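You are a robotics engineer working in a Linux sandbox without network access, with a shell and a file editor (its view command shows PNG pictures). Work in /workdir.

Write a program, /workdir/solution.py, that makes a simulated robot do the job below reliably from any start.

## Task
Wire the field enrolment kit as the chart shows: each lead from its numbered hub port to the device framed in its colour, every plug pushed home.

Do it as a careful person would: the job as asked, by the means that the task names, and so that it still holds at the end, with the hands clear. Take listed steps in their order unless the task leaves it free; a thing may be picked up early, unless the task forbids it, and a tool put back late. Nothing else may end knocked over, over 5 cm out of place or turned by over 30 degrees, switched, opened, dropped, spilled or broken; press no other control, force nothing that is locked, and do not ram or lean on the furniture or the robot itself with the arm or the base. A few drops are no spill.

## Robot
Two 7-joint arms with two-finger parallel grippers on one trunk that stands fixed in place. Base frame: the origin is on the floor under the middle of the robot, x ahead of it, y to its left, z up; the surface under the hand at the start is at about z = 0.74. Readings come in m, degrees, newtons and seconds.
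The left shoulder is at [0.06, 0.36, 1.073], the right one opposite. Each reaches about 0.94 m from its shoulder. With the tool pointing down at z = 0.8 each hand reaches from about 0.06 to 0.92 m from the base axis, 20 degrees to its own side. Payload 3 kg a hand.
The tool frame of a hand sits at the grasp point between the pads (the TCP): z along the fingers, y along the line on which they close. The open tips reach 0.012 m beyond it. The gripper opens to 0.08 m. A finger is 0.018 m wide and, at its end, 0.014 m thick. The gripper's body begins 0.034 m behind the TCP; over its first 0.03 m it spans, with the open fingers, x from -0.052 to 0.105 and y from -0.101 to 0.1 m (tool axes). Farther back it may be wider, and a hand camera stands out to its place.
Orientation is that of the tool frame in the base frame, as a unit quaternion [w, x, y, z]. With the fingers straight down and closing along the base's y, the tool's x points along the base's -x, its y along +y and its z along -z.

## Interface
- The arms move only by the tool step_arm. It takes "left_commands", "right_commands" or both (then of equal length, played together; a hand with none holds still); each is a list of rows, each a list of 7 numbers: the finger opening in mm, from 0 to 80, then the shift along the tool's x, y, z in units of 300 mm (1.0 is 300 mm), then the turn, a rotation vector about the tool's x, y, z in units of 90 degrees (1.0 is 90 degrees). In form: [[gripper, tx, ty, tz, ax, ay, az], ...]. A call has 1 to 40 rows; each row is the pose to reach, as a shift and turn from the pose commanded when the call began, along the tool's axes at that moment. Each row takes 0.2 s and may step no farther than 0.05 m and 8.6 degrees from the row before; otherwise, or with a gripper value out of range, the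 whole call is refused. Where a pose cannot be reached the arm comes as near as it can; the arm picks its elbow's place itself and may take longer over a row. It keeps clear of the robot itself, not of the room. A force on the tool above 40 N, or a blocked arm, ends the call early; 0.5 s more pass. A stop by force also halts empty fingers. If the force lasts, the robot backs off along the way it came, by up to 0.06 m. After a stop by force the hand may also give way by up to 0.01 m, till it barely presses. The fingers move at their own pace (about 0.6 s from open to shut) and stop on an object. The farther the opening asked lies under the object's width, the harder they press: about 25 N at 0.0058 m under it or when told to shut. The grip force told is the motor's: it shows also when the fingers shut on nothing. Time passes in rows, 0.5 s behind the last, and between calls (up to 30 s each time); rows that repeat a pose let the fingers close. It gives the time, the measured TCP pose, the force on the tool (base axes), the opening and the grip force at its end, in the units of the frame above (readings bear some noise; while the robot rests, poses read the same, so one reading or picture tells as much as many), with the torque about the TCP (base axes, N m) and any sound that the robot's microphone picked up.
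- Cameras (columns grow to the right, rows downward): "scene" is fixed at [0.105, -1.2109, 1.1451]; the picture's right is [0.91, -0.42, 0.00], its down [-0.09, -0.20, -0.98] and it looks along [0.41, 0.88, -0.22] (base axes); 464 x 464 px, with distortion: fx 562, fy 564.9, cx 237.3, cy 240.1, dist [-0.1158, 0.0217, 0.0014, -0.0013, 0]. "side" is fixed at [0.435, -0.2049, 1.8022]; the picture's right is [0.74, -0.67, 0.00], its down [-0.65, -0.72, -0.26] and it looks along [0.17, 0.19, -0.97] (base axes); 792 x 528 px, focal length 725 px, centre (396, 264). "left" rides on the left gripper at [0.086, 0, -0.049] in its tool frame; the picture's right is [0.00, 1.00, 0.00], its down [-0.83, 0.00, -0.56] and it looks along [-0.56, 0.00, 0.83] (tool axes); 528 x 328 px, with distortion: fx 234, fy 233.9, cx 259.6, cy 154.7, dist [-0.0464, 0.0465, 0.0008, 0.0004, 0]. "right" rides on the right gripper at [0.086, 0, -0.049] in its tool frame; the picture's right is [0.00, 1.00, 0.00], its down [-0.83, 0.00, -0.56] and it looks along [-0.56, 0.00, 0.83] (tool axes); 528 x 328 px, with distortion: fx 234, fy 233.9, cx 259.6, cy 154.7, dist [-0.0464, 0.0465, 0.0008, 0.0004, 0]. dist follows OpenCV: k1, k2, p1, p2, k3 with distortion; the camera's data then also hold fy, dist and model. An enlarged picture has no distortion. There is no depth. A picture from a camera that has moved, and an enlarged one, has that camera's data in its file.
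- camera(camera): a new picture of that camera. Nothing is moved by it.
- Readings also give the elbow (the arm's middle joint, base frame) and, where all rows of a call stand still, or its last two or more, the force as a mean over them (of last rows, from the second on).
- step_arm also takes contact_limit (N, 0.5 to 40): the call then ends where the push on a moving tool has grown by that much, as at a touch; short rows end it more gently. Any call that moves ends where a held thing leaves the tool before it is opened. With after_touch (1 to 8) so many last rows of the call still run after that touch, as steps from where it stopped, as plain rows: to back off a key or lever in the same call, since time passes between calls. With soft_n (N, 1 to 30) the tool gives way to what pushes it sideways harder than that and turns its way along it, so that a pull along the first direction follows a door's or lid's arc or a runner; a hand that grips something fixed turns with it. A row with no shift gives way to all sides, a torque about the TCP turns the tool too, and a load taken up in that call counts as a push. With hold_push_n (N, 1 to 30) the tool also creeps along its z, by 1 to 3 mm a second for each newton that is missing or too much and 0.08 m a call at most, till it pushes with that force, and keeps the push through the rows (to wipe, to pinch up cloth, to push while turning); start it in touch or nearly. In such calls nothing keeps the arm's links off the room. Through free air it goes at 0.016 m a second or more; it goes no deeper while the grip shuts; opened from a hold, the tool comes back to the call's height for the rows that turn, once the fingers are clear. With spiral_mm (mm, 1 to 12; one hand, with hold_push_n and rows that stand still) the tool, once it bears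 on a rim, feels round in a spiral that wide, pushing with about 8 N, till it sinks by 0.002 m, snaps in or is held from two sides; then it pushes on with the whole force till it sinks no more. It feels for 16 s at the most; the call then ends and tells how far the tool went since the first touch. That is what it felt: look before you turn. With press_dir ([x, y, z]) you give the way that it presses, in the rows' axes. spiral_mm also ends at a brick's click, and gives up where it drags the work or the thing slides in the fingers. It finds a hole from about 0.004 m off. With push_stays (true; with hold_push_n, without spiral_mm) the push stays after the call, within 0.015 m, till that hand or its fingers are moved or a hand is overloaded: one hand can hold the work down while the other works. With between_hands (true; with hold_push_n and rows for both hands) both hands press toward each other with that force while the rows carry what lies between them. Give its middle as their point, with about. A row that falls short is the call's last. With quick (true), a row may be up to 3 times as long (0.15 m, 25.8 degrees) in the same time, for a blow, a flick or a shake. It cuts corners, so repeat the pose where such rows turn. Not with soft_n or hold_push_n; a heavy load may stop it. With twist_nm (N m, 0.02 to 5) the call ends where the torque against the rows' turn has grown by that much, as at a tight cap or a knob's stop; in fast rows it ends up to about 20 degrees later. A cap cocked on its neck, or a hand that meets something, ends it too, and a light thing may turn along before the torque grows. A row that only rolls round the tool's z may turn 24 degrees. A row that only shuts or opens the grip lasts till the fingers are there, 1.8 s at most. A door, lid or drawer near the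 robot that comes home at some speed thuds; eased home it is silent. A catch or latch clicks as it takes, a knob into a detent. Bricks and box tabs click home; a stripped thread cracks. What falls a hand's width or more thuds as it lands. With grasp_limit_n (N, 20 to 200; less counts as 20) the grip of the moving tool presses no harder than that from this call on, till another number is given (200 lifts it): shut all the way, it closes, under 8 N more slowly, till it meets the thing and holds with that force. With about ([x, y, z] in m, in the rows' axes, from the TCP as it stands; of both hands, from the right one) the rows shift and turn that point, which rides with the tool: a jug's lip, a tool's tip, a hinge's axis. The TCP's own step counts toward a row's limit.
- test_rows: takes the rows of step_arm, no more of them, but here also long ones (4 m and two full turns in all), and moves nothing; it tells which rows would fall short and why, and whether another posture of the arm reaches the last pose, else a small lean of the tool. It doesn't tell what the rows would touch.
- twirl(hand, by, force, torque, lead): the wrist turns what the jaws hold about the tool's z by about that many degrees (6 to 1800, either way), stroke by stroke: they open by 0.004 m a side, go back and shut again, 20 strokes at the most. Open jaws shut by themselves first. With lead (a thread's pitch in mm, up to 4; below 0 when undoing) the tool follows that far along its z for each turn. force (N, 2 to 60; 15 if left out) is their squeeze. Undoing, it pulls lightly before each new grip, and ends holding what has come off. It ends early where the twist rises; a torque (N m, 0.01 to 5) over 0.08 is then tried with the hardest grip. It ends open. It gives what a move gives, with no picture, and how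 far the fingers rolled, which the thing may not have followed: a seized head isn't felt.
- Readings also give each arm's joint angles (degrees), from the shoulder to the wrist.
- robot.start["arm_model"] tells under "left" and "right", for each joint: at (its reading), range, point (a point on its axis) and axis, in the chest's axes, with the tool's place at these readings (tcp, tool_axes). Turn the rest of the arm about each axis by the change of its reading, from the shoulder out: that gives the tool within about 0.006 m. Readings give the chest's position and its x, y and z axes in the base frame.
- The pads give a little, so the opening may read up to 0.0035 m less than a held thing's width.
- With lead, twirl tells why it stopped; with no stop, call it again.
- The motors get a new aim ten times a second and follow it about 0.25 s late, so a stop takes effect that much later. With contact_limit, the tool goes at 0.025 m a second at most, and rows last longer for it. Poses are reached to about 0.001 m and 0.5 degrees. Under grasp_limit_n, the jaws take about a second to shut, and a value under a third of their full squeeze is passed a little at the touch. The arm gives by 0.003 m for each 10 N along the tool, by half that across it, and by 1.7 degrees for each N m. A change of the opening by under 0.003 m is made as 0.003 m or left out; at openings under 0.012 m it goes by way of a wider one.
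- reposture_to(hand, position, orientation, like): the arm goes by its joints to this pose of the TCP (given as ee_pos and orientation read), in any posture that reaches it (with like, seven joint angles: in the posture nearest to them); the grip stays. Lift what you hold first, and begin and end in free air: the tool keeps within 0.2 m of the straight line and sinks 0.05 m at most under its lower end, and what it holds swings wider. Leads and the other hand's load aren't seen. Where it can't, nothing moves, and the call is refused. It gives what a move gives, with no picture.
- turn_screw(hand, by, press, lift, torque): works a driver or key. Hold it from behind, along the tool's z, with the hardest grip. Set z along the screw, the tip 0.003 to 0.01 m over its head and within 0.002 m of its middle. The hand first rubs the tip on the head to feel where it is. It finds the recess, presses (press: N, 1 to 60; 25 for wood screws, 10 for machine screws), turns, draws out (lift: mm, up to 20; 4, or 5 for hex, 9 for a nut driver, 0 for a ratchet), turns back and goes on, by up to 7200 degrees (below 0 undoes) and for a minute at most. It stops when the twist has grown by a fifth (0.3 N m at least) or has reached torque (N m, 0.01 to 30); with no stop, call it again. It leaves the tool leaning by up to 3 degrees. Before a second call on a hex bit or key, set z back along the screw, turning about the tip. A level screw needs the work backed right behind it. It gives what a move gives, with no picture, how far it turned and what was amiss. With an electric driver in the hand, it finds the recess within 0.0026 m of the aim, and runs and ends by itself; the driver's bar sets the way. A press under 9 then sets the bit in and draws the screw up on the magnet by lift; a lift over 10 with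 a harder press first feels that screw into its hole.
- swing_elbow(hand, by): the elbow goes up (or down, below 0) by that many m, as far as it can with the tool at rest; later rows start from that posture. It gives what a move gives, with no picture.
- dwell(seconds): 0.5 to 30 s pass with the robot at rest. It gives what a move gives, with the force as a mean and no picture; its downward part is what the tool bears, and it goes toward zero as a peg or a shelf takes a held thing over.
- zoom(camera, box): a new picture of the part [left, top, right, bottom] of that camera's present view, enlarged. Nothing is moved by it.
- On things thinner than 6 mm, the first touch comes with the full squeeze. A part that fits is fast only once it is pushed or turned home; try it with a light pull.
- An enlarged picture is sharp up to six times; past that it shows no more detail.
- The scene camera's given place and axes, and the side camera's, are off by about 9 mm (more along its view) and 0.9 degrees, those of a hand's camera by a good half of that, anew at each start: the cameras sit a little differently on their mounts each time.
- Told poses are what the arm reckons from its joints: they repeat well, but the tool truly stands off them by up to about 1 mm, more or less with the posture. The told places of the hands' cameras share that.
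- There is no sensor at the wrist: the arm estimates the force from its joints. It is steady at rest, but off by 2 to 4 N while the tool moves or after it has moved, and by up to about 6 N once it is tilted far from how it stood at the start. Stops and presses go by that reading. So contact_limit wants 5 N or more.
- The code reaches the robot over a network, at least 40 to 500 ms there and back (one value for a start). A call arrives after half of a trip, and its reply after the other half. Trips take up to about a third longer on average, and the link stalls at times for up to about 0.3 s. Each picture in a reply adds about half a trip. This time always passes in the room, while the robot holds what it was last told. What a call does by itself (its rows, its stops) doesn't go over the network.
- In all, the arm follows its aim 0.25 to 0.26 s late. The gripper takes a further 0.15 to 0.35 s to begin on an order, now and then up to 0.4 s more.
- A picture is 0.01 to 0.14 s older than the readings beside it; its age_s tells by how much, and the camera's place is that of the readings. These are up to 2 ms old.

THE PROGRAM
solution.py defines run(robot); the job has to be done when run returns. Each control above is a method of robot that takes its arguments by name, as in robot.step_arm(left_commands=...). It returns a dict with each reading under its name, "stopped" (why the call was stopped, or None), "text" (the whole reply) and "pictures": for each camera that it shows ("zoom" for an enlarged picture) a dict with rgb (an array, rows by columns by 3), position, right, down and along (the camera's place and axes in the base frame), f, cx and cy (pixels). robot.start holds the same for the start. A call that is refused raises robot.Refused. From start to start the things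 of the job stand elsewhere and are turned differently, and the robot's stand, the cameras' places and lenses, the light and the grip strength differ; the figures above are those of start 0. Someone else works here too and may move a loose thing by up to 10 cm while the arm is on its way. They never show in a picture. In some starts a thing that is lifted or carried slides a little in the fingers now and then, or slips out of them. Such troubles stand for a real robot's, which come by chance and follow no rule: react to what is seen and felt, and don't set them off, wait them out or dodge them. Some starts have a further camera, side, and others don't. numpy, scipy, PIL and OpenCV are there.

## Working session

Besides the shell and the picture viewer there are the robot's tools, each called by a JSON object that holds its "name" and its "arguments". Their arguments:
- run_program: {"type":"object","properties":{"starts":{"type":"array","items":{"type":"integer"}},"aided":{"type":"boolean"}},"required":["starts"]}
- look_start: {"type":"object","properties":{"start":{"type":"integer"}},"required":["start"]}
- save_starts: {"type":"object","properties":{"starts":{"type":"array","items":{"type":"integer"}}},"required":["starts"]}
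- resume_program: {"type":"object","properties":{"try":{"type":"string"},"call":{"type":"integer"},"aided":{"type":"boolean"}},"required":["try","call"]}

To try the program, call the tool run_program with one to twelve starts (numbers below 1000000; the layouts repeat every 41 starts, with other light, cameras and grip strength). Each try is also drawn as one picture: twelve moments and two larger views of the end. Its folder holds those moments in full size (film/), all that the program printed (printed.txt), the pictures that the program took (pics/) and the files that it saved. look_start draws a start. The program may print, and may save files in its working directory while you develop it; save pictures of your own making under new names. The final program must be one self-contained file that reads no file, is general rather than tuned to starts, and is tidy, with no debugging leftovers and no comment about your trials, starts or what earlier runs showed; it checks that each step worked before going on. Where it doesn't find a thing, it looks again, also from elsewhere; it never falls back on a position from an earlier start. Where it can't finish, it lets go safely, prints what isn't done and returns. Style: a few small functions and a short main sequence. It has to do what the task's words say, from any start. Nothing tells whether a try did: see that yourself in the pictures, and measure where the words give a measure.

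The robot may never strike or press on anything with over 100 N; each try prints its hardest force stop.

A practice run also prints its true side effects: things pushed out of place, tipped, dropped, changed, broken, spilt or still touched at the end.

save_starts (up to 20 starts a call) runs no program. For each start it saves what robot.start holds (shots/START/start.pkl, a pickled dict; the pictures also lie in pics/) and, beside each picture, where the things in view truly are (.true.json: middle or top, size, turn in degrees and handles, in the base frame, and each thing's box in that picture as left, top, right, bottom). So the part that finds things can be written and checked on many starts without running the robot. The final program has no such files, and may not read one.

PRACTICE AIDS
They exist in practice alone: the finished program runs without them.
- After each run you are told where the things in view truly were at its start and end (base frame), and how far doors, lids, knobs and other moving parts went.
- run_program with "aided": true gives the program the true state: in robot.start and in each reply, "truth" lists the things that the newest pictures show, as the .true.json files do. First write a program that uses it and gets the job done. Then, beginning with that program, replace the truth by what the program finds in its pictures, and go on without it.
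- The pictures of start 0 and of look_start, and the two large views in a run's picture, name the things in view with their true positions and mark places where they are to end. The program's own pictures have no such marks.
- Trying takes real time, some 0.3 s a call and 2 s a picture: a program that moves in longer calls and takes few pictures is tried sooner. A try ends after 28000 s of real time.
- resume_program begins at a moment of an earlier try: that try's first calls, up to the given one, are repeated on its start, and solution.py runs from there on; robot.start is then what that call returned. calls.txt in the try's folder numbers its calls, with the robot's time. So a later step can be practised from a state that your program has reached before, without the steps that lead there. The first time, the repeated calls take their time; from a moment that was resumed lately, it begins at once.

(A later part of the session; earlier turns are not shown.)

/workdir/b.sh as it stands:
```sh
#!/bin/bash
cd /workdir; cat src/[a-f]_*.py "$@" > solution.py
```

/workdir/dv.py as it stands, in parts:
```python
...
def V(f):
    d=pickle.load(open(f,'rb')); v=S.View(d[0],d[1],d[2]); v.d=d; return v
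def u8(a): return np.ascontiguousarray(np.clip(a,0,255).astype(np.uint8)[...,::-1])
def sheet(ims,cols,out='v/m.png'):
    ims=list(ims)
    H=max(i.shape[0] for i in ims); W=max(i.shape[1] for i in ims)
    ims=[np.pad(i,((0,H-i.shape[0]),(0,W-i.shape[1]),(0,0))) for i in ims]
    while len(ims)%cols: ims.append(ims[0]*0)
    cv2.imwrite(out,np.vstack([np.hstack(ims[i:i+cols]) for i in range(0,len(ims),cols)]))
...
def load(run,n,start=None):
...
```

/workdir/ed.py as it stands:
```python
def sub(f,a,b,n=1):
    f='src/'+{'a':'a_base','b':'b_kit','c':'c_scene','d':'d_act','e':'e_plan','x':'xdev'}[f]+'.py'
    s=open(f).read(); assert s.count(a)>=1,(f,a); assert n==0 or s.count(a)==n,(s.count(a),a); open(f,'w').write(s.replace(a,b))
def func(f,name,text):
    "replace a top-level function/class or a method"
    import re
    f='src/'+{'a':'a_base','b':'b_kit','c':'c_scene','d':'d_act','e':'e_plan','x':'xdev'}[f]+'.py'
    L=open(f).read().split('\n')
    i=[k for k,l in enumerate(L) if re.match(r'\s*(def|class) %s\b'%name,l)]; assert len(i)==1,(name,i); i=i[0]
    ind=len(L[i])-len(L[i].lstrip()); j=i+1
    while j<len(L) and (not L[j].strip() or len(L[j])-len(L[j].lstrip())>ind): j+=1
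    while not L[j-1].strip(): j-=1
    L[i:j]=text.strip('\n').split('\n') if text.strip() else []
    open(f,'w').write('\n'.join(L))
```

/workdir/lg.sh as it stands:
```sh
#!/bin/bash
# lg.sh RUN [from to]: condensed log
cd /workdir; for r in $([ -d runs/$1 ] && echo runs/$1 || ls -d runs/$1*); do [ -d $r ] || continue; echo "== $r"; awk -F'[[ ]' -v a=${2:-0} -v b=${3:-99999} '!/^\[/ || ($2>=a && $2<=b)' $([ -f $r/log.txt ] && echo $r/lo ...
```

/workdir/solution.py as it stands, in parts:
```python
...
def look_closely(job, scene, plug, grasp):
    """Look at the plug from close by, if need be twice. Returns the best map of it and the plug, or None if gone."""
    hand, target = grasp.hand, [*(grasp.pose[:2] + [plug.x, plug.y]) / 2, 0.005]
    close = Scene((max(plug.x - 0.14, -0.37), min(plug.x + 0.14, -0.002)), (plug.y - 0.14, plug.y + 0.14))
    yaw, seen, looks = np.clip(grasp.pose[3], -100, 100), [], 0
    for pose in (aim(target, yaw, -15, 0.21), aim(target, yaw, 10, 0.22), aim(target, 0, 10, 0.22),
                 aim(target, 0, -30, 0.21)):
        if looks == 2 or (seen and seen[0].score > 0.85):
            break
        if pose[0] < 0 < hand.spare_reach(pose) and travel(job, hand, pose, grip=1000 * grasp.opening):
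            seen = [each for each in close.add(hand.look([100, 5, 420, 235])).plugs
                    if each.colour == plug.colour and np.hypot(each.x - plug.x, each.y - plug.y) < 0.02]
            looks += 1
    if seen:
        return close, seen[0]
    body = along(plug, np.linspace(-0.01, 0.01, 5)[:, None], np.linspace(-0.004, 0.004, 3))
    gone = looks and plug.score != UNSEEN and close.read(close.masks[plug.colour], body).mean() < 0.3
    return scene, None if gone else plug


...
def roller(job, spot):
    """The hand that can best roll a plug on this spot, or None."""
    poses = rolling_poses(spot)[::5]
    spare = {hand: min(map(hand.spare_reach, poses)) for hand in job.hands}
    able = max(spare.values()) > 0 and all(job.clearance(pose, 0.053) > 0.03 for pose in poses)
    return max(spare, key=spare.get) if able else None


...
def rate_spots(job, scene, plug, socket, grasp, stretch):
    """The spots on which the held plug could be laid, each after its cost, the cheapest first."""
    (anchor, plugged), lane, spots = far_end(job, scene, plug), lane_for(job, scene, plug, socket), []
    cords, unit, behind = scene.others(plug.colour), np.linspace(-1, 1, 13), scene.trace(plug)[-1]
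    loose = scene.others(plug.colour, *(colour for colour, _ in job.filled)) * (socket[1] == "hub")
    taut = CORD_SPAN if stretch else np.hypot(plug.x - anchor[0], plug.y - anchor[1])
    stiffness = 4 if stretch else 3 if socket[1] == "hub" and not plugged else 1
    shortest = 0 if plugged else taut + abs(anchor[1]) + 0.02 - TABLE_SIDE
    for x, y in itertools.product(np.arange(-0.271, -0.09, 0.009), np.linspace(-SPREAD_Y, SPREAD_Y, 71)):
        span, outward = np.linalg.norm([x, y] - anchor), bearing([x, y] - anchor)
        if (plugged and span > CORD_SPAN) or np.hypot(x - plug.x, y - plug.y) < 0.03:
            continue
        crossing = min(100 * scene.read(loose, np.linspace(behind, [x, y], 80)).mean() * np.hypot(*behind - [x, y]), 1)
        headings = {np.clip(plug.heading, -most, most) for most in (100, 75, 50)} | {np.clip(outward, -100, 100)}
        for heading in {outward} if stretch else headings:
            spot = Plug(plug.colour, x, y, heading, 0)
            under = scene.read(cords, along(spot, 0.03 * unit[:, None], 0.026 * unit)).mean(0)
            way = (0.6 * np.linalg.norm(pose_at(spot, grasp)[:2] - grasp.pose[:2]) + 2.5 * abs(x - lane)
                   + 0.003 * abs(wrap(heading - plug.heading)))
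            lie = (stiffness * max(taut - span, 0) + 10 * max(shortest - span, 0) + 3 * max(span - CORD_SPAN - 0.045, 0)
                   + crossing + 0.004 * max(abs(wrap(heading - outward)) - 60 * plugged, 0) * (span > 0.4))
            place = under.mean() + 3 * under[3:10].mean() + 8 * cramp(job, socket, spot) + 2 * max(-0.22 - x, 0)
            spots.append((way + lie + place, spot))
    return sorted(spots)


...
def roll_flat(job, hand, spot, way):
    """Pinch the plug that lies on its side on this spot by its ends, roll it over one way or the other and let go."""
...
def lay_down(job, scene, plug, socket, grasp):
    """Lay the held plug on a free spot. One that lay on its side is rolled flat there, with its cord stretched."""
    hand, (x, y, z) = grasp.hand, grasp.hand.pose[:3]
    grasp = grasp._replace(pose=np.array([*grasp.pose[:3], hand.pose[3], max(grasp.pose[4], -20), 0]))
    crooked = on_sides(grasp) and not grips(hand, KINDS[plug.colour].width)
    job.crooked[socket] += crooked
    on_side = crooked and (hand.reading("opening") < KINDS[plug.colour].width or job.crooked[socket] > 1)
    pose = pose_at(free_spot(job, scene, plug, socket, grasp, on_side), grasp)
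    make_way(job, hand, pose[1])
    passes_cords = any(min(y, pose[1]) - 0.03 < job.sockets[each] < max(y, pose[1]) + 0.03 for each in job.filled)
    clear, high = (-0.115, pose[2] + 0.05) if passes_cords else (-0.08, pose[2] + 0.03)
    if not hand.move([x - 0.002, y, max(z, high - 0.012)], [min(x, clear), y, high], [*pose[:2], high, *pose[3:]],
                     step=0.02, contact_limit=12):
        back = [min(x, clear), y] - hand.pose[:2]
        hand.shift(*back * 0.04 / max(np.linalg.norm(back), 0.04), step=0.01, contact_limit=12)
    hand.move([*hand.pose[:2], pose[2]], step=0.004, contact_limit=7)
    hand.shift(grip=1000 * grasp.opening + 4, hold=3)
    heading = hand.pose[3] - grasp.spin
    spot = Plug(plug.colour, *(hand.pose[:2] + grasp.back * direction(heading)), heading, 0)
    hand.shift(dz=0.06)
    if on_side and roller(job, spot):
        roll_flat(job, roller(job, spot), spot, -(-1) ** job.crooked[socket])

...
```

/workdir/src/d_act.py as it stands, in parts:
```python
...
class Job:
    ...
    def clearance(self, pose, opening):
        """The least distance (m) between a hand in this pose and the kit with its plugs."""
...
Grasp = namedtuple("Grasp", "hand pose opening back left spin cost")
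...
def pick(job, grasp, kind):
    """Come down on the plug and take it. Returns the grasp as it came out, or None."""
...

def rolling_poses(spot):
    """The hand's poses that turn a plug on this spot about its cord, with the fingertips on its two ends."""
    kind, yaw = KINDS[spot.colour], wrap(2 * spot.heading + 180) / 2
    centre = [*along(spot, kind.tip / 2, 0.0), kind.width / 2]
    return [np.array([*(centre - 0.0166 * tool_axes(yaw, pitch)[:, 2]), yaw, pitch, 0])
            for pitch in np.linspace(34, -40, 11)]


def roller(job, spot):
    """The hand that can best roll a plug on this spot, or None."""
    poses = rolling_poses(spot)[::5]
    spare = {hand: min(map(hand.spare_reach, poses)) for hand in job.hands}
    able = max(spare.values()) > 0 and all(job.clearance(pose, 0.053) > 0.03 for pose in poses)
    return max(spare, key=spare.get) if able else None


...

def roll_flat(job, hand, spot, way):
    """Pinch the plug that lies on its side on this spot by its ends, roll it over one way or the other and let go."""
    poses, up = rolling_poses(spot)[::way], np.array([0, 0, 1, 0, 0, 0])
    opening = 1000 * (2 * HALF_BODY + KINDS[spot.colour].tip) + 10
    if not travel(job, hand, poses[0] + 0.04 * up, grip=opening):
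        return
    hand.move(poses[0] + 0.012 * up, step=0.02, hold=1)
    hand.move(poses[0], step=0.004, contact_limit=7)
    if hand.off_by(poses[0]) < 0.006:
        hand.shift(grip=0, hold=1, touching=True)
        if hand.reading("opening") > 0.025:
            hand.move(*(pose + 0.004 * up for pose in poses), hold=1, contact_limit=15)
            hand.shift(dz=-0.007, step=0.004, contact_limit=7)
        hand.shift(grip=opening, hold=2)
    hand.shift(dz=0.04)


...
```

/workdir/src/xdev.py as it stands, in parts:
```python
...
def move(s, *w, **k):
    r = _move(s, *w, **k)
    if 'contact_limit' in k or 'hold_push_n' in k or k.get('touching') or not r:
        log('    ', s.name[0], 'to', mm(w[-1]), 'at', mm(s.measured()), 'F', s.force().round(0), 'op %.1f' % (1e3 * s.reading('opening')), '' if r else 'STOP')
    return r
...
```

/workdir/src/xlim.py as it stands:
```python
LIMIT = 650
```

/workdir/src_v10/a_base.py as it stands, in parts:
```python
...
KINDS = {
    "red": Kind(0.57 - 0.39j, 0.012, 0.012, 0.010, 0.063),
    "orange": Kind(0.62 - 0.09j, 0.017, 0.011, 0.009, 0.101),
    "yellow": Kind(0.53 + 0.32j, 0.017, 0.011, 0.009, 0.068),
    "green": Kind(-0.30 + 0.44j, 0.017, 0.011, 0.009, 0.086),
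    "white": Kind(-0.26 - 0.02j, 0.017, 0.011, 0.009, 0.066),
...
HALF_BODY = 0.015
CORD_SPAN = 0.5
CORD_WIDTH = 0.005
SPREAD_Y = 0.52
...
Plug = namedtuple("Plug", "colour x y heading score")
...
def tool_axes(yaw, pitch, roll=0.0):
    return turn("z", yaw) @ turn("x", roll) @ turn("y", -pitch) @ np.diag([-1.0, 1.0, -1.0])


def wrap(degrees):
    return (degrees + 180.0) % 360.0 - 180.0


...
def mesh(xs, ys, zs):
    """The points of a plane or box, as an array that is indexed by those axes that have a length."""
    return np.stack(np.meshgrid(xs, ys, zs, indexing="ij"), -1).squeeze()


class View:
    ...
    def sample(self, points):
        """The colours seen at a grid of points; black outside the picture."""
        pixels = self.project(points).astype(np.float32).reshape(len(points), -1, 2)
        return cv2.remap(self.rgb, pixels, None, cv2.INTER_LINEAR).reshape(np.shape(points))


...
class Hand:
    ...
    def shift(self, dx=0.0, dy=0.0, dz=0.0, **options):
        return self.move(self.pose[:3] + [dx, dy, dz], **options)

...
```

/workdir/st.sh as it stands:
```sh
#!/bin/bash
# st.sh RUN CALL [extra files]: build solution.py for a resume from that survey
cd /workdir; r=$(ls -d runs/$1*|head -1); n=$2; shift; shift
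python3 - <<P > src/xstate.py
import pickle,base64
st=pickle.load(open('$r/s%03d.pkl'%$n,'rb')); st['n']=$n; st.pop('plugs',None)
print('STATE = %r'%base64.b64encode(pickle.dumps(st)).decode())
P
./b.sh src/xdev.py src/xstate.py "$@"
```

```bash
cd /workdir && python3 sm.py 037_start59 | cut -c1-130; W=150 ./lg.sh 037_start59 307 400 | grep -v "survey\|work_order"
```

```text
== runs/037_start59 10 attempts; real 706 s
   315 blu(-166 77 66) hub  r p14 b6 s0 FORCE op12.5 lay-181,-45,93(side) rolled1
   343 blu(-130 -568 -74) dev A r p14 b6 s0 op12.3 lay-145,-490,-87(side)
   360 blu(-162 40 71) hub  r p25 b0 s-90 op28.8 lay-199,45,67
   379 blu(-202 46 72) hub  l p14 b6 s0 op12.3 lay-163,89,92(side)
   398 blu(-162 90 90) hub  r p14 b6 s0 op12.3 lay-181,-45,94(side) rolled1
   426 blu(-143 -579 -77) dev A r p14 b10 s0 op12.3 lay-145,-490,-87(side)
   444 blu(-162 37 67) hub  l p25 b0 s-90 op28.8 lay-199,45,66
   463 blu(-198 45 68) hub  l p14 b6 s0 op12.5 lay-163,89,92(side)
   482 ora(-96 -24 -100) hub  l p25 b0 s90 op28.8 lay-118,-59,-92
   500 ora(-118 -61 -90) hub  l p14 b6 s0 op16.3 h0.3/0 IN
== runs/037_start59
[315 21] handle blu(-166 77 66 0.95) hub r (-168.1 71 14.8 66 14 0) b6 s0 c-0.02 
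[318 31] look_closely -> blu(-166 75 65 1.00)
[318 32] pick r (-168.6 69.8 14.8 65 14 0) b6 s0 c-0.04
[321 36] > stopped in row 4 (right hand): the force on the tool passed its limit at 40 N (the readings are from after the stop); the commanded pose is
[321 36] r to (-168.6 69.8 14.8 65 14 0) at (-168.4 70 14.3 64.7 14 0.1) F [-0. 2. -0.] op 19.8 STOP
[322 38] r to (-168.4 70 14.3) at (-168.6 70 14.3 64.7 14 0.1) F [-0. 2. -1.] op 12.5 
[322 38] pick -> ok
[322 38] lay_down blu(-166 75 65 1.00)
[322 39] free_spot -> ('blu(-181 -45 93 0.00)', np.True_)
[323 66] r to (-180.7 -50.6 44.3 93.3 14 0) at (-181 -50 44.7 93.5 14.1 -0) F [0. 0. 1.] op 12.5 
[324 75] r to (-180.8 -50.3 14.3) at (-180.6 -50.4 14.9 93.3 14.1 -0) F [-0. 1. 0.] op 12.5 
[330 91] l to (-190.6 -38.4 21.3 3.4 34 0) at (-190.3 -38.7 21 3.3 34.3 -0.1) F [-0. 2. 0.] op 53 
[331 94] l to (-190.5 -38.5 21.2) at (-190.4 -38.7 21 3.3 34.3 -0.1) F [0. 2. 0.] op 0 
[333 97] roll_flat -> 0.001
[338 111] unwind left J[-116,66,94,121,-67,82,4] J[0,-22,0,142,0,60,0]
[343 122] free_spot -> ('blu(-163 -490 -74 0.00)', 'dry')
[343 122] handle blu(-130 -568 -74 0.92) device r (-131.6 -562.3 14.8 -74 14 0) b6 s0 c-0.00 ASIDE
[345 127] look_closely -> blu(-130 -566 -73 1.00)
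[345 127] pick r (-131.5 -559.9 14.8 -73 14 0) b6 s0 c-0.04
[348 132] r to (-131.5 -559.9 14.8 -73 14 0) at (-131.9 -560.5 15.3 -73 14 0) F [-1. 1. 2.] op 20.5 
[349 134] r to (-131.7 -560.2 15) at (-131.9 -560.5 15.3 -73 14 0) F [-1. 1. 2.] op 12.3 
[349 134] pick -> ok
[349 134] lay_down blu(-130 -566 -73 1.00)
[349 135] free_spot -> ('blu(-145 -490 -87 0.00)', np.True_)
[350 151] r to (-145.3 -484.3 45.3 -87.2 14 0) at (-145.5 -484.3 44.9 -87 13.9 0) F [0. 0. 1.] op 12.3 
[351 157] r to (-145.4 -484.3 15.3) at (-145.3 -484.4 15.5 -87 13.9 0) F [-1. 2. -0.] op 12.3 
[360 176] handle blu(-162 40 71 0.97) hub r (-170 42.4 22.6 -19 25 0) b0 s-90 c1.25 
[363 186] look_closely -> blu(-161 39 67 0.98)
[363 186] pick r (-168.8 42.4 22.6 -23 25 0) b0 s-90 c1.17
[366 192] r to (-168.8 42.4 22.6 -23 25 0) at (-168.1 43.5 25.7 -22.7 25.1 -0) F [-2. 1. 2.] op 37 STOP
[367 194] r to (-168.1 43.5 25.7) at (-168.7 42.3 25.8 -22.7 25.1 -0) F [-1. 2. -0.] op 28.8 
[367 194] pick -> ok
[367 194] lay_down blu(-161 39 67 0.98)
[367 195] free_spot -> ('blu(-199 45 67 0.00)', False)
[368 204] r to (-206.4 47.7 55.8 -23 25.1 0) at (-207.5 46.3 55.4 -23.2 25.1 -0) F [-2. -1. 1.] op 28.8 
[369 211] r to (-206.8 47.1 25.8) at (-207 46.7 25.6 -23.2 25.1 -0) F [-1. -1. 2.] op 28.8 
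[379 236] handle blu(-202 46 72 0.97) hub l (-204 40.3 17.8 72 14 0) b6 s0 c0.13 
[381 240] look_closely -> blu(-203 47 72 1.00)
[381 240] pick l (-204.8 41.3 17.8 72 14 0) b6 s0 c0.04
[384 246] l to (-204.8 41.3 17.8 72 14 0) at (-204.4 41.1 18.2 72.1 14.3 -0.1) F [-1. 1. 1.] op 20 
[385 250] l to (-204.7 41.2 18) at (-204.6 41.2 18.4 72.1 14.3 -0.1) F [-1. 1. 1.] op 12.3 
[385 250] pick -> ok
[385 250] lay_down blu(-203 47 72 1.00)
[385 258] free_spot -> ('blu(-163 89 92 0.00)', np.True_)
[386 289] l to (-162.8 83.1 48.4 91.7 14.3 0) at (-162.6 83.7 47.8 91.6 14.2 0.1) F [-0. 1. -0.] op 12.3 
[387 296] l to (-162.7 83.4 18.4) at (-162.6 83.3 18.6 91.4 14.5 -0) F [0. 3. 1.] op 12.3 
[396 314] unwind left J[83,-16,-78,127,-14,72,15] J[0,-22,0,142,0,60,0]
[398 318] handle blu(-162 90 90 0.94) hub r (-162.1 83.8 17.8 90 14 0) b6 s0 c0.05 
```

```bash
cd /workdir && grep -h "survey" runs/037_start59/log.txt | cut -c1-200 | head -8; python3 ends.py 0.75 037_start59:315 037_start59:343 037_start59:398 037_start59:426
```

```text
[315 t=772 r=21] survey -> 13: ora(-101 518 90 0.97) whi(-144 19 96 0.91) blu(-166 77 66 0.95) red(-176 515 74 0.93) gre(-270 526 89 0.93) yel(-272 5 99 1.00) pur(-296 21 102 1.00) ora(-97 -25 -100 0.
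[343 t=846 r=121] survey -> 13: blu(-130 -568 -74 0.92) blu(-168 -26 78 0.95)
[360 t=885 r=176] survey -> 13: blu(-162 40 71 0.97) blu(-145 -493 -79 0.93)
[379 t=933 r=235] survey -> 13: blu(-202 46 72 0.97)
[398 t=980 r=317] survey -> 13: blu(-162 90 90 0.94) blu(-153 -456 -78 0.95) gre(-224 -17 -86 1.00)
[426 t=1051 r=405] survey -> 13: blu(-143 -579 -77 0.95) blu(-168 -35 79 0.97)
[444 t=1098 r=474] survey -> 13: blu(-162 37 67 0.96) whi(-101 -529 -88 0.90) blu(-145 -493 -79 0.93)
[463 t=1137 r=529] survey -> 13: blu(-198 45 68 0.96)
```

View /workdir/v/m.png

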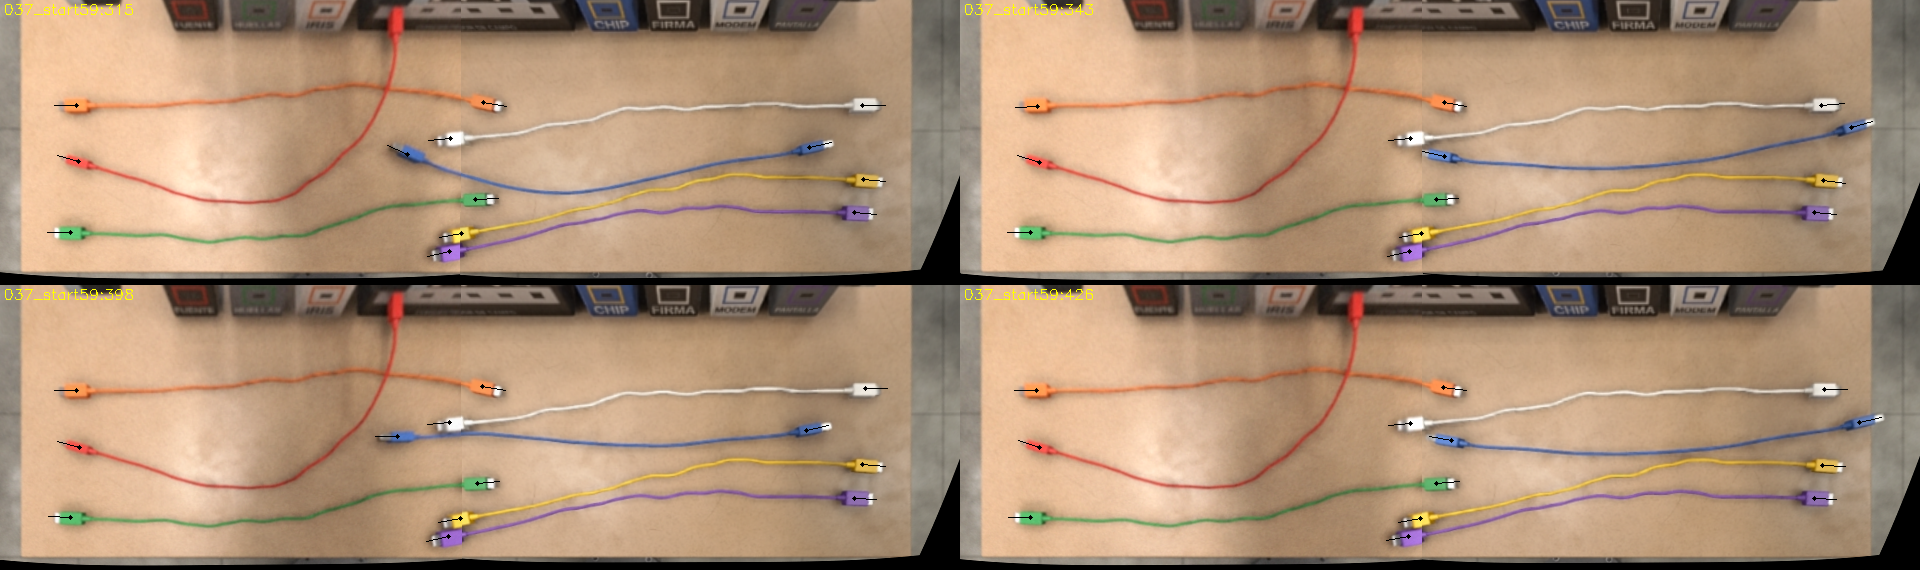

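```bash
cd /workdir && python3 - <<'E'
from ed import *
sub('d','''np.hypot(each.x - plug.x, each.y - plug.y) < 0.02]''','''np.hypot(each.x - plug.x, each.y - plug.y) < 0.035]''')
sub('d','''    if on_side and roller(job, spot):
        roll_flat(job, roller(job, spot), spot, -(-1) ** job.crooked[socket])''','''    spot = on_side and look_closely(job, scene, spot, grasp._replace(pose=hand.pose))[1]
    if spot and roller(job, spot):
        roll_flat(job, roller(job, spot), spot, -(-1) ** job.crooked[socket])''')
sub('d','''stiffness = 4 if stretch else''','''stiffness = 6 if stretch else''')
E
echo "LIMIT = 900" > src/xlim.py && ./st.sh 035_start59 307 src/xlim.py && python3 -m py_compile solution.py
```

```text
(no output)
```

{"name": "resume_program", "arguments": {"try": "035_start59", "call": 307, "aided": true}}

```text
start 59: the program ran to its end; ended at 1485 s after 315 calls; force stops 0; side effects: none; picture: runs/038_start59/film.png
truly, at the start (base frame, m): red lead middle [0.498, -0.038, 0.743]; red plug middle [0.505, 0.234, 0.746], turned -1.0 degrees; red plug middle [0.491, -0.311, 0.746], turned 179.0 degrees; green lead middle [0.4, -0.037, 0.743]; green plug middle [0.392, 0.235, 0.745], turned 2.0 degrees; green plug middle [0.408, -0.31, 0.745], turned -178.0 degrees; orange lead middle [0.599, 0.127, 0.743]; orange plug middle [0.631, 0.398, 0.745], turned -6.0 degrees; orange plug middle [0.569, -0.143, 0.745], turned 174.0 degrees; yellow lead middle [0.52, 0.044, 0.743]; yellow plug middle [0.515, 0.317, 0.745], turned 1.0 degrees; yellow plug middle [0.525, -0.228, 0.745], turned -179.0 degrees; white lead middle [0.621, 0.137, 0.743]; white plug middle [0.584, 0.406, 0.745], turned 2.0 degrees; white plug middle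 [0.652, -0.134, 0.745], turned -173.0 degrees; blue lead middle [0.591, 0.065, 0.746]
truly, at the end (base frame, m): red lead middle [0.506, 0.317, 0.75]; red plug middle [0.508, 0.565, 0.746], turned -16.0 degrees; red plug middle [0.669, 0.164, 0.78], turned -90.0 degrees; green lead middle [0.423, 0.303, 0.743]; green plug middle [0.414, 0.574, 0.745], turned -2.0 degrees; green plug middle [0.464, 0.035, 0.745], turned -172.0 degrees; orange lead middle [0.565, 0.298, 0.749]; orange plug middle [0.587, 0.554, 0.745], turned 5.0 degrees; orange plug middle [0.669, 0.126, 0.78], turned -90.0 degrees; yellow lead middle [0.474, -0.204, 0.743]; yellow plug middle [0.419, 0.062, 0.745], turned 17.0 degrees; yellow plug middle [0.485, -0.474, 0.745], turned 174.0 degrees; white lead middle [0.57, -0.195, 0.743]; white plug middle [0.555, 0.077, 0.745], turned -2.0 degrees; white plug middle [0.585, -0.466, 0.745], turned -180.0 degrees; blue lead middle [0.51, -0.193, 0.744]
DONE [('white', 'hub'), ('green', 'hub'), ('yellow', 'hub'), ('purple', 'hub'), ('blue', 'hub'), ('white', 'device'), ('blue', 'device'), ('yellow', 'device'), ('orange', 'device'), ('red', 'device'), ('green', 'device'), ('purple', 'device')]
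```

```bash
cd /workdir; python3 sm.py 038_start59 | cut -c1-130; W=150 ./lg.sh 038_start59 307 470 | grep -A9 "free_spot.*True" | grep -v "survey\|work_order" | head -60
```

```text
== runs/038_start59 14 attempts; real 941 s
   315 blu(-165 77 65) hub  r p14 b6 s0 op12.3 lay-190,59,94(side)
   336 blu(-189 61 83) hub  l p14 b6 s0 op12.3 lay-199,134,94(side)
   355 blu(-166 -413 -83) dev A r p14 b6 s0 op12.3 lay-154,-475,-86(side)
   377 blu(-195 70 92) hub  r p14 b6 s0 op12.5 lay-226,59,98(side) rolled1
   406 blu(-216 78 92) hub  r p23 b7 s0 op12.3 lay-181,-45,94(side) rolled-1
   432 blu(-140 -579 -78) dev A r p14 b10 s0 op12.5 lay-154,-505,-84(side)
   451 blu(-210 36 99) hub  r p14 b10 s0 op12.3 lay-172,-59,92(side) rolled1
   481 blu(-150 -594 -79) dev A r p14 b6 s0 op12.3 lay-154,-520,-91(side)
   501 blu(-149 -18 79) hub  r p14 b6 s0 op12.3 lay-181,30,93(side) rolled-1
   532 ora(-97 -25 -100) hub  l p25 b0 s90 op28.8 lay-118,-59,-92
   550 ora(-117 -59 -90) hub  l p14 b6 s0 op16.3 h1.0/0 IN
   573 pur(-297 21 100) hub  r p25 b0 s-90 op28.8 lay-271,-59,75
   591 pur(-250 -579 -110) dev A r p28 b10 s0 op19.2 lay-253,-520,-87
   611 pur(-291 -3 90) hub  l p25 b0 s-90 op28.8 lay-271,-59,92
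[322 33] free_spot -> ('blu(-190 59 94 0.00)', np.True_)
[323 43] r to (-189.6 53.4 44.8 93.6 14.2 0) at (-189.8 53.3 44.2 93.8 14.5 0.2) F [ 1. 1. -0.] op 12.3 
[324 52] r to (-189.7 53.4 14.8) at (-189.6 53.4 14.8 93.8 14.5 0.2) F [-1. -0. 1.] op 12.3 
[328 59] look_closely -> blu(-190 62 83 0.99)
[336 79] handle blu(-189 61 83 0.97) hub l (-190 54.7 17.8 83 14 0) b6 s0 c0.12 
[338 83] look_closely -> blu(-191 63 84 1.00)
[338 83] pick l (-191.3 56.6 14.8 84 14 0) b6 s0 c0.03
[341 87] l to (-191.3 56.6 14.8 84 14 0) at (-191.7 56.7 15.1 84.1 13.9 -0) F [-1. 1. 1.] op 20 
--
[342 98] free_spot -> ('blu(-199 134 94 0.00)', np.True_)
[343 123] l to (-198.5 127.7 65 94.3 13.9 0) at (-198.5 127.9 64.8 94.3 13.8 -0.2) F [ 1. 0. -0.] op 12.3 
[344 132] l to (-198.5 127.8 15) at (-198.3 128.5 14.9 94.3 14 -0.2) F [1. 2. 3.] op 12.3 
[348 137] look_closely -> blu(-200 135 93 1.00)
[355 154] free_spot -> ('blu(-154 -475 -86 0.00)', 'dry')
[355 154] handle blu(-166 -413 -83 0.97) device r (-166.8 -407 17.8 -83 14 0) b6 s0 c0.04 ASIDE
[358 162] look_closely -> blu(-165 -413 -83 1.00)
[358 162] pick r (-166.2 -406.6 14.8 -83 14 0) b6 s0 c-0.01
--
[362 171] free_spot -> ('blu(-154 -475 -86 0.00)', np.True_)
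[363 183] r to (-154.4 -469.4 44.9 -85.8 14.1 0) at (-154.2 -469.4 44.4 -85.9 13.9 -0.1) F [-0. 2. 0.] op 12.3 
[364 190] r to (-154.3 -469.4 14.9) at (-154.2 -469.8 15.1 -85.9 13.9 -0.1) F [-0. 1. -2.] op 12.3 
[368 194] look_closely -> blu(-154 -477 -84 1.00)
[372 202] unwind left J[67,-25,-102,125,-31,54,-18] J[0,-22,0,142,0,60,0]
[377 211] handle blu(-195 70 92 0.97) hub r (-194.3 64.2 17.8 92 14 0) b6 s0 c0.17 
[380 221] look_closely -> blu(-196 71 92 1.00)
[380 222] pick r (-195.3 64.5 14.8 92 14 0) b6 s0 c0.05
--
[384 229] free_spot -> ('blu(-226 59 98 0.00)', np.True_)
[385 239] r to (-225.2 53.5 44.5 97.7 14.1 0) at (-225.5 53.3 44.4 97.7 13.9 -0.2) F [-2. 1. 0.] op 12.5 
[386 250] r to (-225.3 53.4 14.5) at (-225.1 54 18.3 97.7 13.9 -0.2) F [-0. 1. 1.] op 12.5 STOP
[390 264] look_closely -> blu(-227 60 100 1.00)
[393 270] r to (-237.1 64.7 21.3 10 34 0) at (-237.1 64.9 21.5 10 33.9 0.2) F [ 0. -0. 1.] op 53.5 
[394 273] r to (-237.1 64.8 21.3) at (-236.8 64.6 21.2 10 33.9 0.3) F [1. 1. 1.] op 0 
[396 277] roll_flat -> 0.001
[401 290] unwind right J[62,-49,-91,123,-54,68,-3] J[0,-22,0,141,0,61,0]
--
[413 323] free_spot -> ('blu(-181 -45 94 0.00)', np.True_)
[414 341] r to (-180.5 -51.6 48.8 93.7 23.1 0) at (-181.1 -50.8 48.9 93.5 23 -0.1) F [-2. 1. -1.] op 12.3 
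[415 346] r to (-180.8 -51.3 18.8) at (-180.3 -51.2 19.3 93.5 23 -0.2) F [1. 1. 1.] op 12.3 
[419 351] look_closely -> blu(-181 -44 91 0.98)
[422 356] r to (-170.3 -37 20.2 1 -40 0) at (-170.3 -37.4 20.4 1 -39.9 0.1) F [-0. 1. -1.] op 53.2 
[423 358] r to (-170.3 -37.2 20.3) at (-170.8 -37.4 20.5 1 -39.9 0.1) F [-1. 2. -0.] op 0 
[425 360] roll_flat -> -0.001
[432 373] free_spot -> ('blu(-154 -490 -78 0.00)', 'dry')
--
[438 387] free_spot -> ('blu(-154 -505 -84 0.00)', np.True_)
[439 403] r to (-155 -495.2 44.8 -84.3 14.1 0) at (-154.5 -495.4 45.1 -84.2 14 -0.1) F [-1. -1. 1.] op 12.3 
[440 408] r to (-154.8 -495.3 14.8) at (-154.6 -495.1 15 -84.2 14 -0.1) F [-1. 2. -1.] op 12.3 
[444 413] look_closely -> blu(-153 -506 -84 1.00)
[451 427] handle blu(-210 36 99 0.98) hub r (-208.5 26.6 17.8 99 14 0) b10 s0 c0.20 
[454 436] look_closely -> blu(-211 37 100 1.00)
[454 436] pick r (-209.3 27.5 17.8 100 14 0) b10 s0 c0.20
[457 441] r to (-209.3 27.5 17.8 100 14 0) at (-208.6 27.5 17.8 99.9 14 -0.1) F [-2. 1. 2.] op 20.3 
--
[458 445] free_spot -> ('blu(-172 -59 92 0.00)', np.True_)
[459 466] r to (-171.6 -69.4 48 92.3 14 0) at (-171 -69.1 47.5 92.3 14 -0.1) F [-0. 2. 0.] op 12.3 
[460 473] r to (-171.3 -69.3 18) at (-170.7 -69.5 18.1 92.5 14.1 -0.1) F [-1. -0. 0.] op 12.3 STOP
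[464 478] look_closely -> blu(-171 -59 91 0.98)
[468 489] l to (-180.5 -52.9 21.3 1 34 0) at (-180 -52.9 21.4 1 34 -0) F [-0. 0. 1.] op 53 
[469 491] l to (-180.3 -52.9 21.3) at (-180.2 -52.9 21.2 1 34.1 0.1) F [-1. 1. -0.] op 0 
```

```bash
cd /workdir && grep -h -B6 "roll_flat" runs/035_start59/log.txt runs/038_start59/log.txt runs/028_start27/log.txt runs/027*/log.txt | grep "op \|roll_flat" | sed -E 's/ t=[0-9]+ r=[0-9]+//; s/ +/ /g' | awk '/roll_flat/{print; print ""; next}{print}' | cut -c1-120 | tail -75
```

```text
[234] roll_flat -> -0.001

[630] r to (-208.0 24.0 64.5 90.3 14.2 0.0) at (-207.2 24.3 65.9 90.0 14.4 -0.1) F [-1. -3. 1.] op 12.2 
[631] r to (-207.7 24.1 14.5) at (-207.1 24.2 15.4 89.9 14.2 -0.1) F [-0. -3. 2.] op 12.2 
[635] r to (-216.7 36.6 21.3 0.2 34.0 0.0) at (-216.2 36.8 27.8 0.1 33.8 0.2) F [-1. -2. 3.] op 53.1 STOP
[636] roll_flat -> 0.001

[651] l to (-234.5 -234.0 68.5 -94.5 13.9 0.0) at (-234.2 -234.2 68.6 -94.3 13.9 -0.0) F [-0. 0. 0.] op 11.9 
[652] l to (-234.4 -234.1 18.5) at (-234.2 -234.0 18.6 -94.3 13.9 -0.0) F [-0. 0. 2.] op 11.9 
[656] l to (-224.6 -247.3 20.2 -4.4 -40.0 0.0) at (-223.2 -247.7 28.0 -4.3 -39.8 -0.1) F [ 0. -1. -0.] op 53.1 STOP
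[657] roll_flat -> -0.001

[670] r to (-225.8 69.0 65.5 91.8 14.2 0.0) at (-224.8 68.9 66.9 91.5 14.4 0.0) F [-1. -1. -0.] op 12.2 
[671] r to (-225.4 69.0 15.5) at (-225.4 69.0 16.4 91.5 14.4 0.0) F [-2. -3. 2.] op 12.2 
[675] r to (-235.0 81.2 21.3 1.7 34.0 0.0) at (-235.4 81.2 21.3 1.6 34.0 0.1) F [-1. -3. 2.] op 53.1 
[676] r to (-235.1 81.2 21.3) at (-235.3 81.1 21.4 1.6 34.0 0.1) F [-1. -3. 2.] op 0.0 
[678] roll_flat -> 0.001

[823] r to (-232.5 84.5 67.8 114.6 13.8 0.0) at (-231.6 84.4 67.7 114.8 14.0 0.1) F [ 1. -3. 0.] op 12.9 
[824] r to (-232.1 84.5 17.8) at (-232.2 84.1 17.7 114.8 14.0 0.1) F [-2. -2. -0.] op 12.9 
[828] r to (-245.8 91.7 21.3 24.7 34.0 0.0) at (-245.8 91.9 27.2 24.7 34.0 -0.2) F [-0. -1. 4.] op 52.8 STOP
[829] r to (-245.8 91.9 27.2) at (-245.6 91.7 27.2 24.6 34.0 -0.2) F [ 1. -1. 2.] op 0.0 
[831] roll_flat -> 0.001

[224] l to (-232.7 -140.3 68.8 -103.5 14.0 0.0) at (-233.4 -140.3 68.2 -103.4 14.0 0.3) F [ 1. -0. -1.] op 10.4 
[225] l to (-233.0 -140.3 18.8) at (-232.6 -140.4 22.9 -103.3 14.0 0.3) F [-0. -1. 2.] op 10.4 STOP
[229] l to (-244.8 -152.3 22.3 -13.3 34.0 0.0) at (-245.2 -152.1 23.3 -13.6 33.9 0.2) F [-2. 0. 4.] op 49.7 
[230] l to (-245.0 -152.2 22.7) at (-244.7 -152.4 22.4 -13.6 34.2 0.1) F [ 0. -0. 3.] op 10.4 
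[232] roll_flat -> 0.001

[915] r to (-251.1 24.4 68.4 218.1 13.9 0.0) at (-251.3 25.0 68.2 218.0 14.2 0.1) F [ 0. 0. -1.] op 18.2 
[916] r to (-251.2 24.7 18.4) at (-251.2 24.3 17.9 218.0 14.2 0.1) F [ 1. -1. -2.] op 18.2 
[920] r to (-241.1 18.9 21.2 -52.0 -40.0 0.0) at (-240.8 18.5 20.7 -51.9 -40.1 0.1) F [-0. 2. -2.] op 49.1 
[921] r to (-241.0 18.7 21.0) at (-241.2 19.5 21.1 -52.0 -40.1 0.3) F [ 1. 1. -2.] op 0.0 
[923] roll_flat -> -0.001

[1060] l to (-197.0 -264.4 64.7 -109.9 13.8 0.0) at (-197.1 -264.0 65.0 -110.1 13.8 -0.1) F [0. 0. 1.] op 10.4 
[1061] l to (-197.0 -264.2 14.7) at (-197.8 -264.5 14.9 -110.1 13.8 -0.1) F [ 2. -0. -0.] op 10.4 
[1065] l to (-209.9 -271.0 22.3 -20.0 34.0 0.0) at (-209.9 -271.5 22.0 -20.1 33.9 0.1) F [-1. 1. 2.] op 49.4 
[1066] l to (-209.9 -271.2 22.2) at (-209.6 -271.3 22.5 -20.1 34.2 -0.2) F [ 1. -1. -1.] op 0.0 
[1068] roll_flat -> 0.001

[1085] l to (-196.6 -263.4 72.0 -109.9 22.8 0.0) at (-196.6 -262.4 71.0 -110.0 22.9 0.1) F [ 0. 0. -2.] op 10.1 
[1086] l to (-196.6 -263.0 22.0) at (-196.7 -262.7 22.2 -110.0 22.9 0.1) F [ 4. -1. 2.] op 10.1 STOP
[1090] l to (-190.6 -277.1 21.2 -20.0 -40.0 0.0) at (-190.4 -277.4 21.4 -20.1 -40.3 -0.1) F [-0. -3. -0.] op 49.1 
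[1091] l to (-190.5 -277.2 21.3) at (-190.5 -277.2 21.2 -19.9 -40.2 -0.2) F [-0. -3. -0.] op 0.0 
[1093] roll_flat -> -0.001

[425] l to (-116.0 500.2 44.7 101.5 14.0 0.0) at (-116.1 499.5 44.6 101.7 14.1 -0.1) F [-1. -3. -1.] op 10.3 
[426] l to (-116.0 499.9 14.7) at (-116.1 499.1 14.4 101.7 14.1 0.1) F [-1. -1. -0.] op 10.3 
[430] l to (-127.9 512.2 22.3 11.6 34.0 0.0) at (-127.4 511.6 30.3 11.6 34.0 -0.4) F [-2. 1. -4.] op 49.4 STOP
[431] roll_flat -> 0.001

[458] l to (-116.6 503.1 45.7 101.5 23.1 0.0) at (-116.5 502.7 45.9 101.8 22.9 0.0) F [-0. -3. -2.] op 10.3 
[459] l to (-116.5 503.0 15.7) at (-116.9 502.8 16.3 101.8 22.9 0.0) F [-2. -1. -1.] op 10.3 
[463] l to (-108.6 516.3 21.2 11.6 -40.0 0.0) at (-108.8 516.3 27.2 11.6 -40.1 -0.0) F [1. 1. 3.] op 49.4 STOP
[464] l to (-108.8 516.3 27.2) at (-108.8 516.1 27.2 11.4 -40.1 0.1) F [1. 1. 3.] op 0.0 
[466] roll_flat -> -0.001

[477] l to (-116.0 500.2 45.0 101.5 13.9 0.0) at (-116.0 499.6 45.1 101.5 13.8 -0.2) F [ 1. -2. -2.] op 10.3 
[478] l to (-116.0 500.0 15.0) at (-115.5 499.8 15.3 101.5 13.8 -0.2) F [-1. -0. 2.] op 10.3 STOP
[482] l to (-127.6 512.2 22.3 11.5 34.0 0.0) at (-127.3 512.4 30.0 11.4 33.9 0.1) F [-1. -1. -4.] op 49.4 STOP
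[483] roll_flat -> 0.001

[496] l to (-116.6 503.1 45.7 101.5 23.1 0.0) at (-116.8 502.7 45.5 101.9 23.3 -0.2) F [-1. -3. -3.] op 10.6 
[497] l to (-116.7 503.0 15.7) at (-116.8 502.5 15.6 101.9 23.3 -0.2) F [-2. -2. 1.] op 10.6 
[501] l to (-108.7 516.1 21.2 11.8 -40.0 0.0) at (-107.9 515.7 25.7 11.7 -40.1 -0.1) F [1. 1. 2.] op 49.4 STOP
[502] l to (-107.9 515.7 25.7) at (-108.3 515.8 25.9 11.8 -40.1 -0.1) F [1. 1. 2.] op 0.0 
[504] roll_flat -> -0.001

[515] l to (-116.0 500.2 45.0 101.5 14.1 0.0) at (-116.0 499.7 45.2 101.3 13.9 -0.1) F [ 0. -1. -1.] op 10.3 
[516] l to (-116.0 500.0 15.0) at (-116.6 499.8 15.3 101.3 14.0 0.0) F [-0. -1. -0.] op 10.3 
[520] l to (-128.3 512.3 22.3 11.4 34.0 0.0) at (-127.6 512.2 31.7 11.4 34.0 0.1) F [-3. -1. -4.] op 49.4 STOP
[521] roll_flat -> 0.001
```

```bash
cd /workdir && python3 - <<'E'
from dv import *
R='runs/038_start59/'
ims=[]
for n in (390,419,464):
    v=V(R+'p%d_look_closely.pkl'%n)
    for t in v.d[5]:
        if 'blue' in t['name']: print(t)
    x,y={390:(-.227,.06),419:(-.181,-.044),464:(-.171,-.059)}[n]
    P=S.mesh(np.arange(x+.04,x-.04,-.0002),np.arange(y+.05,y-.05,-.0002),.007)
    ims.append(u8(v.sample(P)))
sheet(ims,3)
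E
```

```text
{'name': 'blue lead', 'centre': [0.506, -0.158, 0.746], 'corners': [[0.529, -0.407, 0.748], [0.529, -0.407, 0.748], [0.463, 0.087, 0.748], [0.463, 0.087, 0.748]], 'top_z': 0.749}
{'name': 'blue lead', 'centre': [0.515, -0.266, 0.746], 'corners': [[0.542, -0.514, 0.748], [0.542, -0.514, 0.748], [0.505, -0.017, 0.748], [0.505, -0.017, 0.748]], 'top_z': 0.749}
{'name': 'blue lead', 'centre': [0.531, -0.282, 0.746], 'corners': [[0.53, -0.532, 0.748], [0.53, -0.532, 0.748], [0.514, -0.033, 0.748], [0.514, -0.033, 0.748]], 'top_z': 0.749}
```

View /workdir/v/m.png

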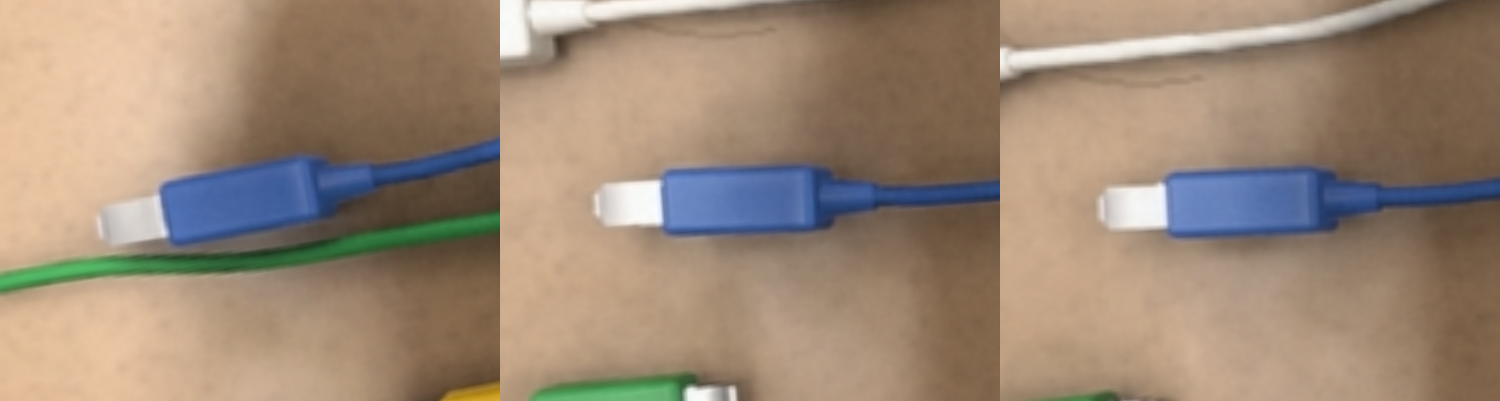

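```bash
cd /workdir && python3 - <<'E'
from ed import *
func('d','rolling_poses','''
def rolling_poses(spot):
    """The hand's poses that turn a plug on this spot about its cord, with the fingertips on its two end faces."""
    centre, yaw = [spot.x, spot.y, KINDS[spot.colour].width / 2], wrap(2 * spot.heading + 180) / 2
    return [np.array([*(centre - 0.0175 * tool_axes(yaw, pitch)[:, 2]), yaw, pitch, 0])
            for pitch in np.linspace(24, -46, 11)]
''')
sub('d','job.clearance(pose, 0.053) > 0.03 for pose in poses','job.clearance(pose, END_OPENING) > 0.02 for pose in poses')
func('d','roll_flat','''
def roll_flat(job, hand, spot, way):
    """Pinch the plug that lies on its side on this spot by its ends, roll it over one way or the other and let go."""
    poses = rolling_poses(spot)[::way]
    if pick(job, Grasp(hand, poses[0], END_OPENING, 0, 0, 90, 0), KINDS[spot.colour]):
        hand.move(*(pose + [0, 0, 0.008, 0, 0, 0] for pose in poses), hold=1, contact_limit=15)
        hand.shift(dz=-0.01, step=0.004, contact_limit=7)
        hand.shift(grip=1000 * END_OPENING + 4, hold=3)
        hand.shift(dz=0.06)
''')
sub('a','''CORD_SPAN = 0.5
''','''END_OPENING = 0.037
CORD_SPAN = 0.5
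''')
E
./st.sh 035_start59 307 src/xlim.py && python3 - <<'E'
from dv import *
for run,n in (('035_start59',214),('035_start59',668),('035_start78',548),('035_start58',37)):
    try: job,sc,views=load(run,n)
    except Exception as e: print(e); continue
    print(job.hands[0].frame,len(job.filled))
    for x in np.arange(-0.271,-0.09,0.027):
        row=''
        for y in np.linspace(.52,-.52,53):
            r=S.roller(job,S.Plug('blue',x,y,90,0)); row+=r.name[0] if r else '.'
        print('%4d'%(x*1e3),row)
E
```

```text
[ 0.6843  0.0503  0.7402 -0.0073] 1
-271 ll................rrrrrrrrrrrlllllllllll.............
-244 lll................rrrrrrrrrrllllllllll..............
-217 llll..............llllllllllrrrrrrrrrrrr.............
-190 llllll.................llllllrrrrrrrrrrrrr...........
-163 llll.................................................
-136 llll.................................................
-109 l....................................................
[ 0.6843  0.0503  0.7402 -0.0073] 10
-271 ll................rrrrrrrrrrrlllllllllll.............
-244 lll................rrrrrrrrrrllllllllll..............
-217 llll..............llllllllllrrrrrrrrrrrr.............
-190 llllll...........................r...................
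-163 llll.................................................
-136 llll.................................................
-109 l....................................................
[ 0.5348 -0.0503  0.7397  0.0057] 3
-271 ........rrrrrrrrrrrrrrrrllllllllllllllll.............
-244 ........rrrrrrrrrrrrrrrrllllllllllllllll.............
-217 .........rrrrrrrrrrrrrrrlllllllllllllll..............
-190 ..........rr...........rllll.......lll...............
-163 .....................................................
-136 .....................................................
-109 .....................................................
[ 0.785  -0.0507  0.7402  0.0013] 0
-271 lllll..lllllllllllllllllrrrrrrrrrrrrrrrr...rrrrrrrrrr
-244 llllllllllllllllllllllllrrrrrrrrrrrrrrrrrrrrrrrrrrrrr
-217 llllllllllllllllllllllllrrrrrrrrrrrrrrrrrrrrrrrrrrrrr
-190 llllllllllll.........l....rrrrrrrrrrrrrrrrrr.........
-163 llll.................................................
-136 llll.................................................
-109 .....................................................
```

{"name": "resume_program", "arguments": {"try": "035_start59", "call": 307, "aided": true}}

```text
start 59: the program ran to its end; ended at 1341 s after 279 calls; force stops 0; side effects: none; picture: runs/039_start59/film.png
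truly, at the start (base frame, m): red lead middle [0.498, -0.038, 0.743]; red plug middle [0.505, 0.234, 0.746], turned -1.0 degrees; red plug middle [0.491, -0.311, 0.746], turned 179.0 degrees; green lead middle [0.4, -0.037, 0.743]; green plug middle [0.392, 0.235, 0.745], turned 2.0 degrees; green plug middle [0.408, -0.31, 0.745], turned -178.0 degrees; orange lead middle [0.599, 0.127, 0.743]; orange plug middle [0.631, 0.398, 0.745], turned -6.0 degrees; orange plug middle [0.569, -0.143, 0.745], turned 174.0 degrees; yellow lead middle [0.52, 0.044, 0.743]; yellow plug middle [0.515, 0.317, 0.745], turned 1.0 degrees; yellow plug middle [0.525, -0.228, 0.745], turned -179.0 degrees; white lead middle [0.621, 0.137, 0.743]; white plug middle [0.584, 0.406, 0.745], turned 2.0 degrees; white plug middle [0.652, -0.134, 0.745], turned -173.0 degrees; blue lead middle [0.591, 0.065, 0.746]
truly, at the end (base frame, m): red lead middle [0.506, 0.317, 0.75]; red plug middle [0.508, 0.565, 0.746], turned -16.0 degrees; red plug middle [0.669, 0.164, 0.78], turned -90.0 degrees; green lead middle [0.5, 0.228, 0.75]; green plug middle [0.413, 0.481, 0.745], turned 10.0 degrees; green plug middle [0.669, 0.05, 0.78], turned -90.0 degrees; orange lead middle [0.564, 0.325, 0.749]; orange plug middle [0.581, 0.589, 0.745], turned -7.0 degrees; orange plug middle [0.669, 0.126, 0.78], turned -90.0 degrees; yellow lead middle [0.531, -0.059, 0.757]; yellow plug middle [0.669, 0.012, 0.779], turned -91.0 degrees; yellow plug middle [0.669, -0.147, 0.78], turned -90.0 degrees; white lead middle [0.558, -0.113, 0.749]; white plug middle [0.669, 0.088, 0.78], turned -90.0 degrees; white plug middle [0.572, -0.377, 0.745], turned -166.0 degrees; blue lead middle [0.518, -0.202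, 0.75]
DONE [('white', 'device'), ('blue', 'device'), ('yellow', 'device'), ('orange', 'device'), ('red', 'device'), ('green', 'device'), ('purple', 'device')]
```

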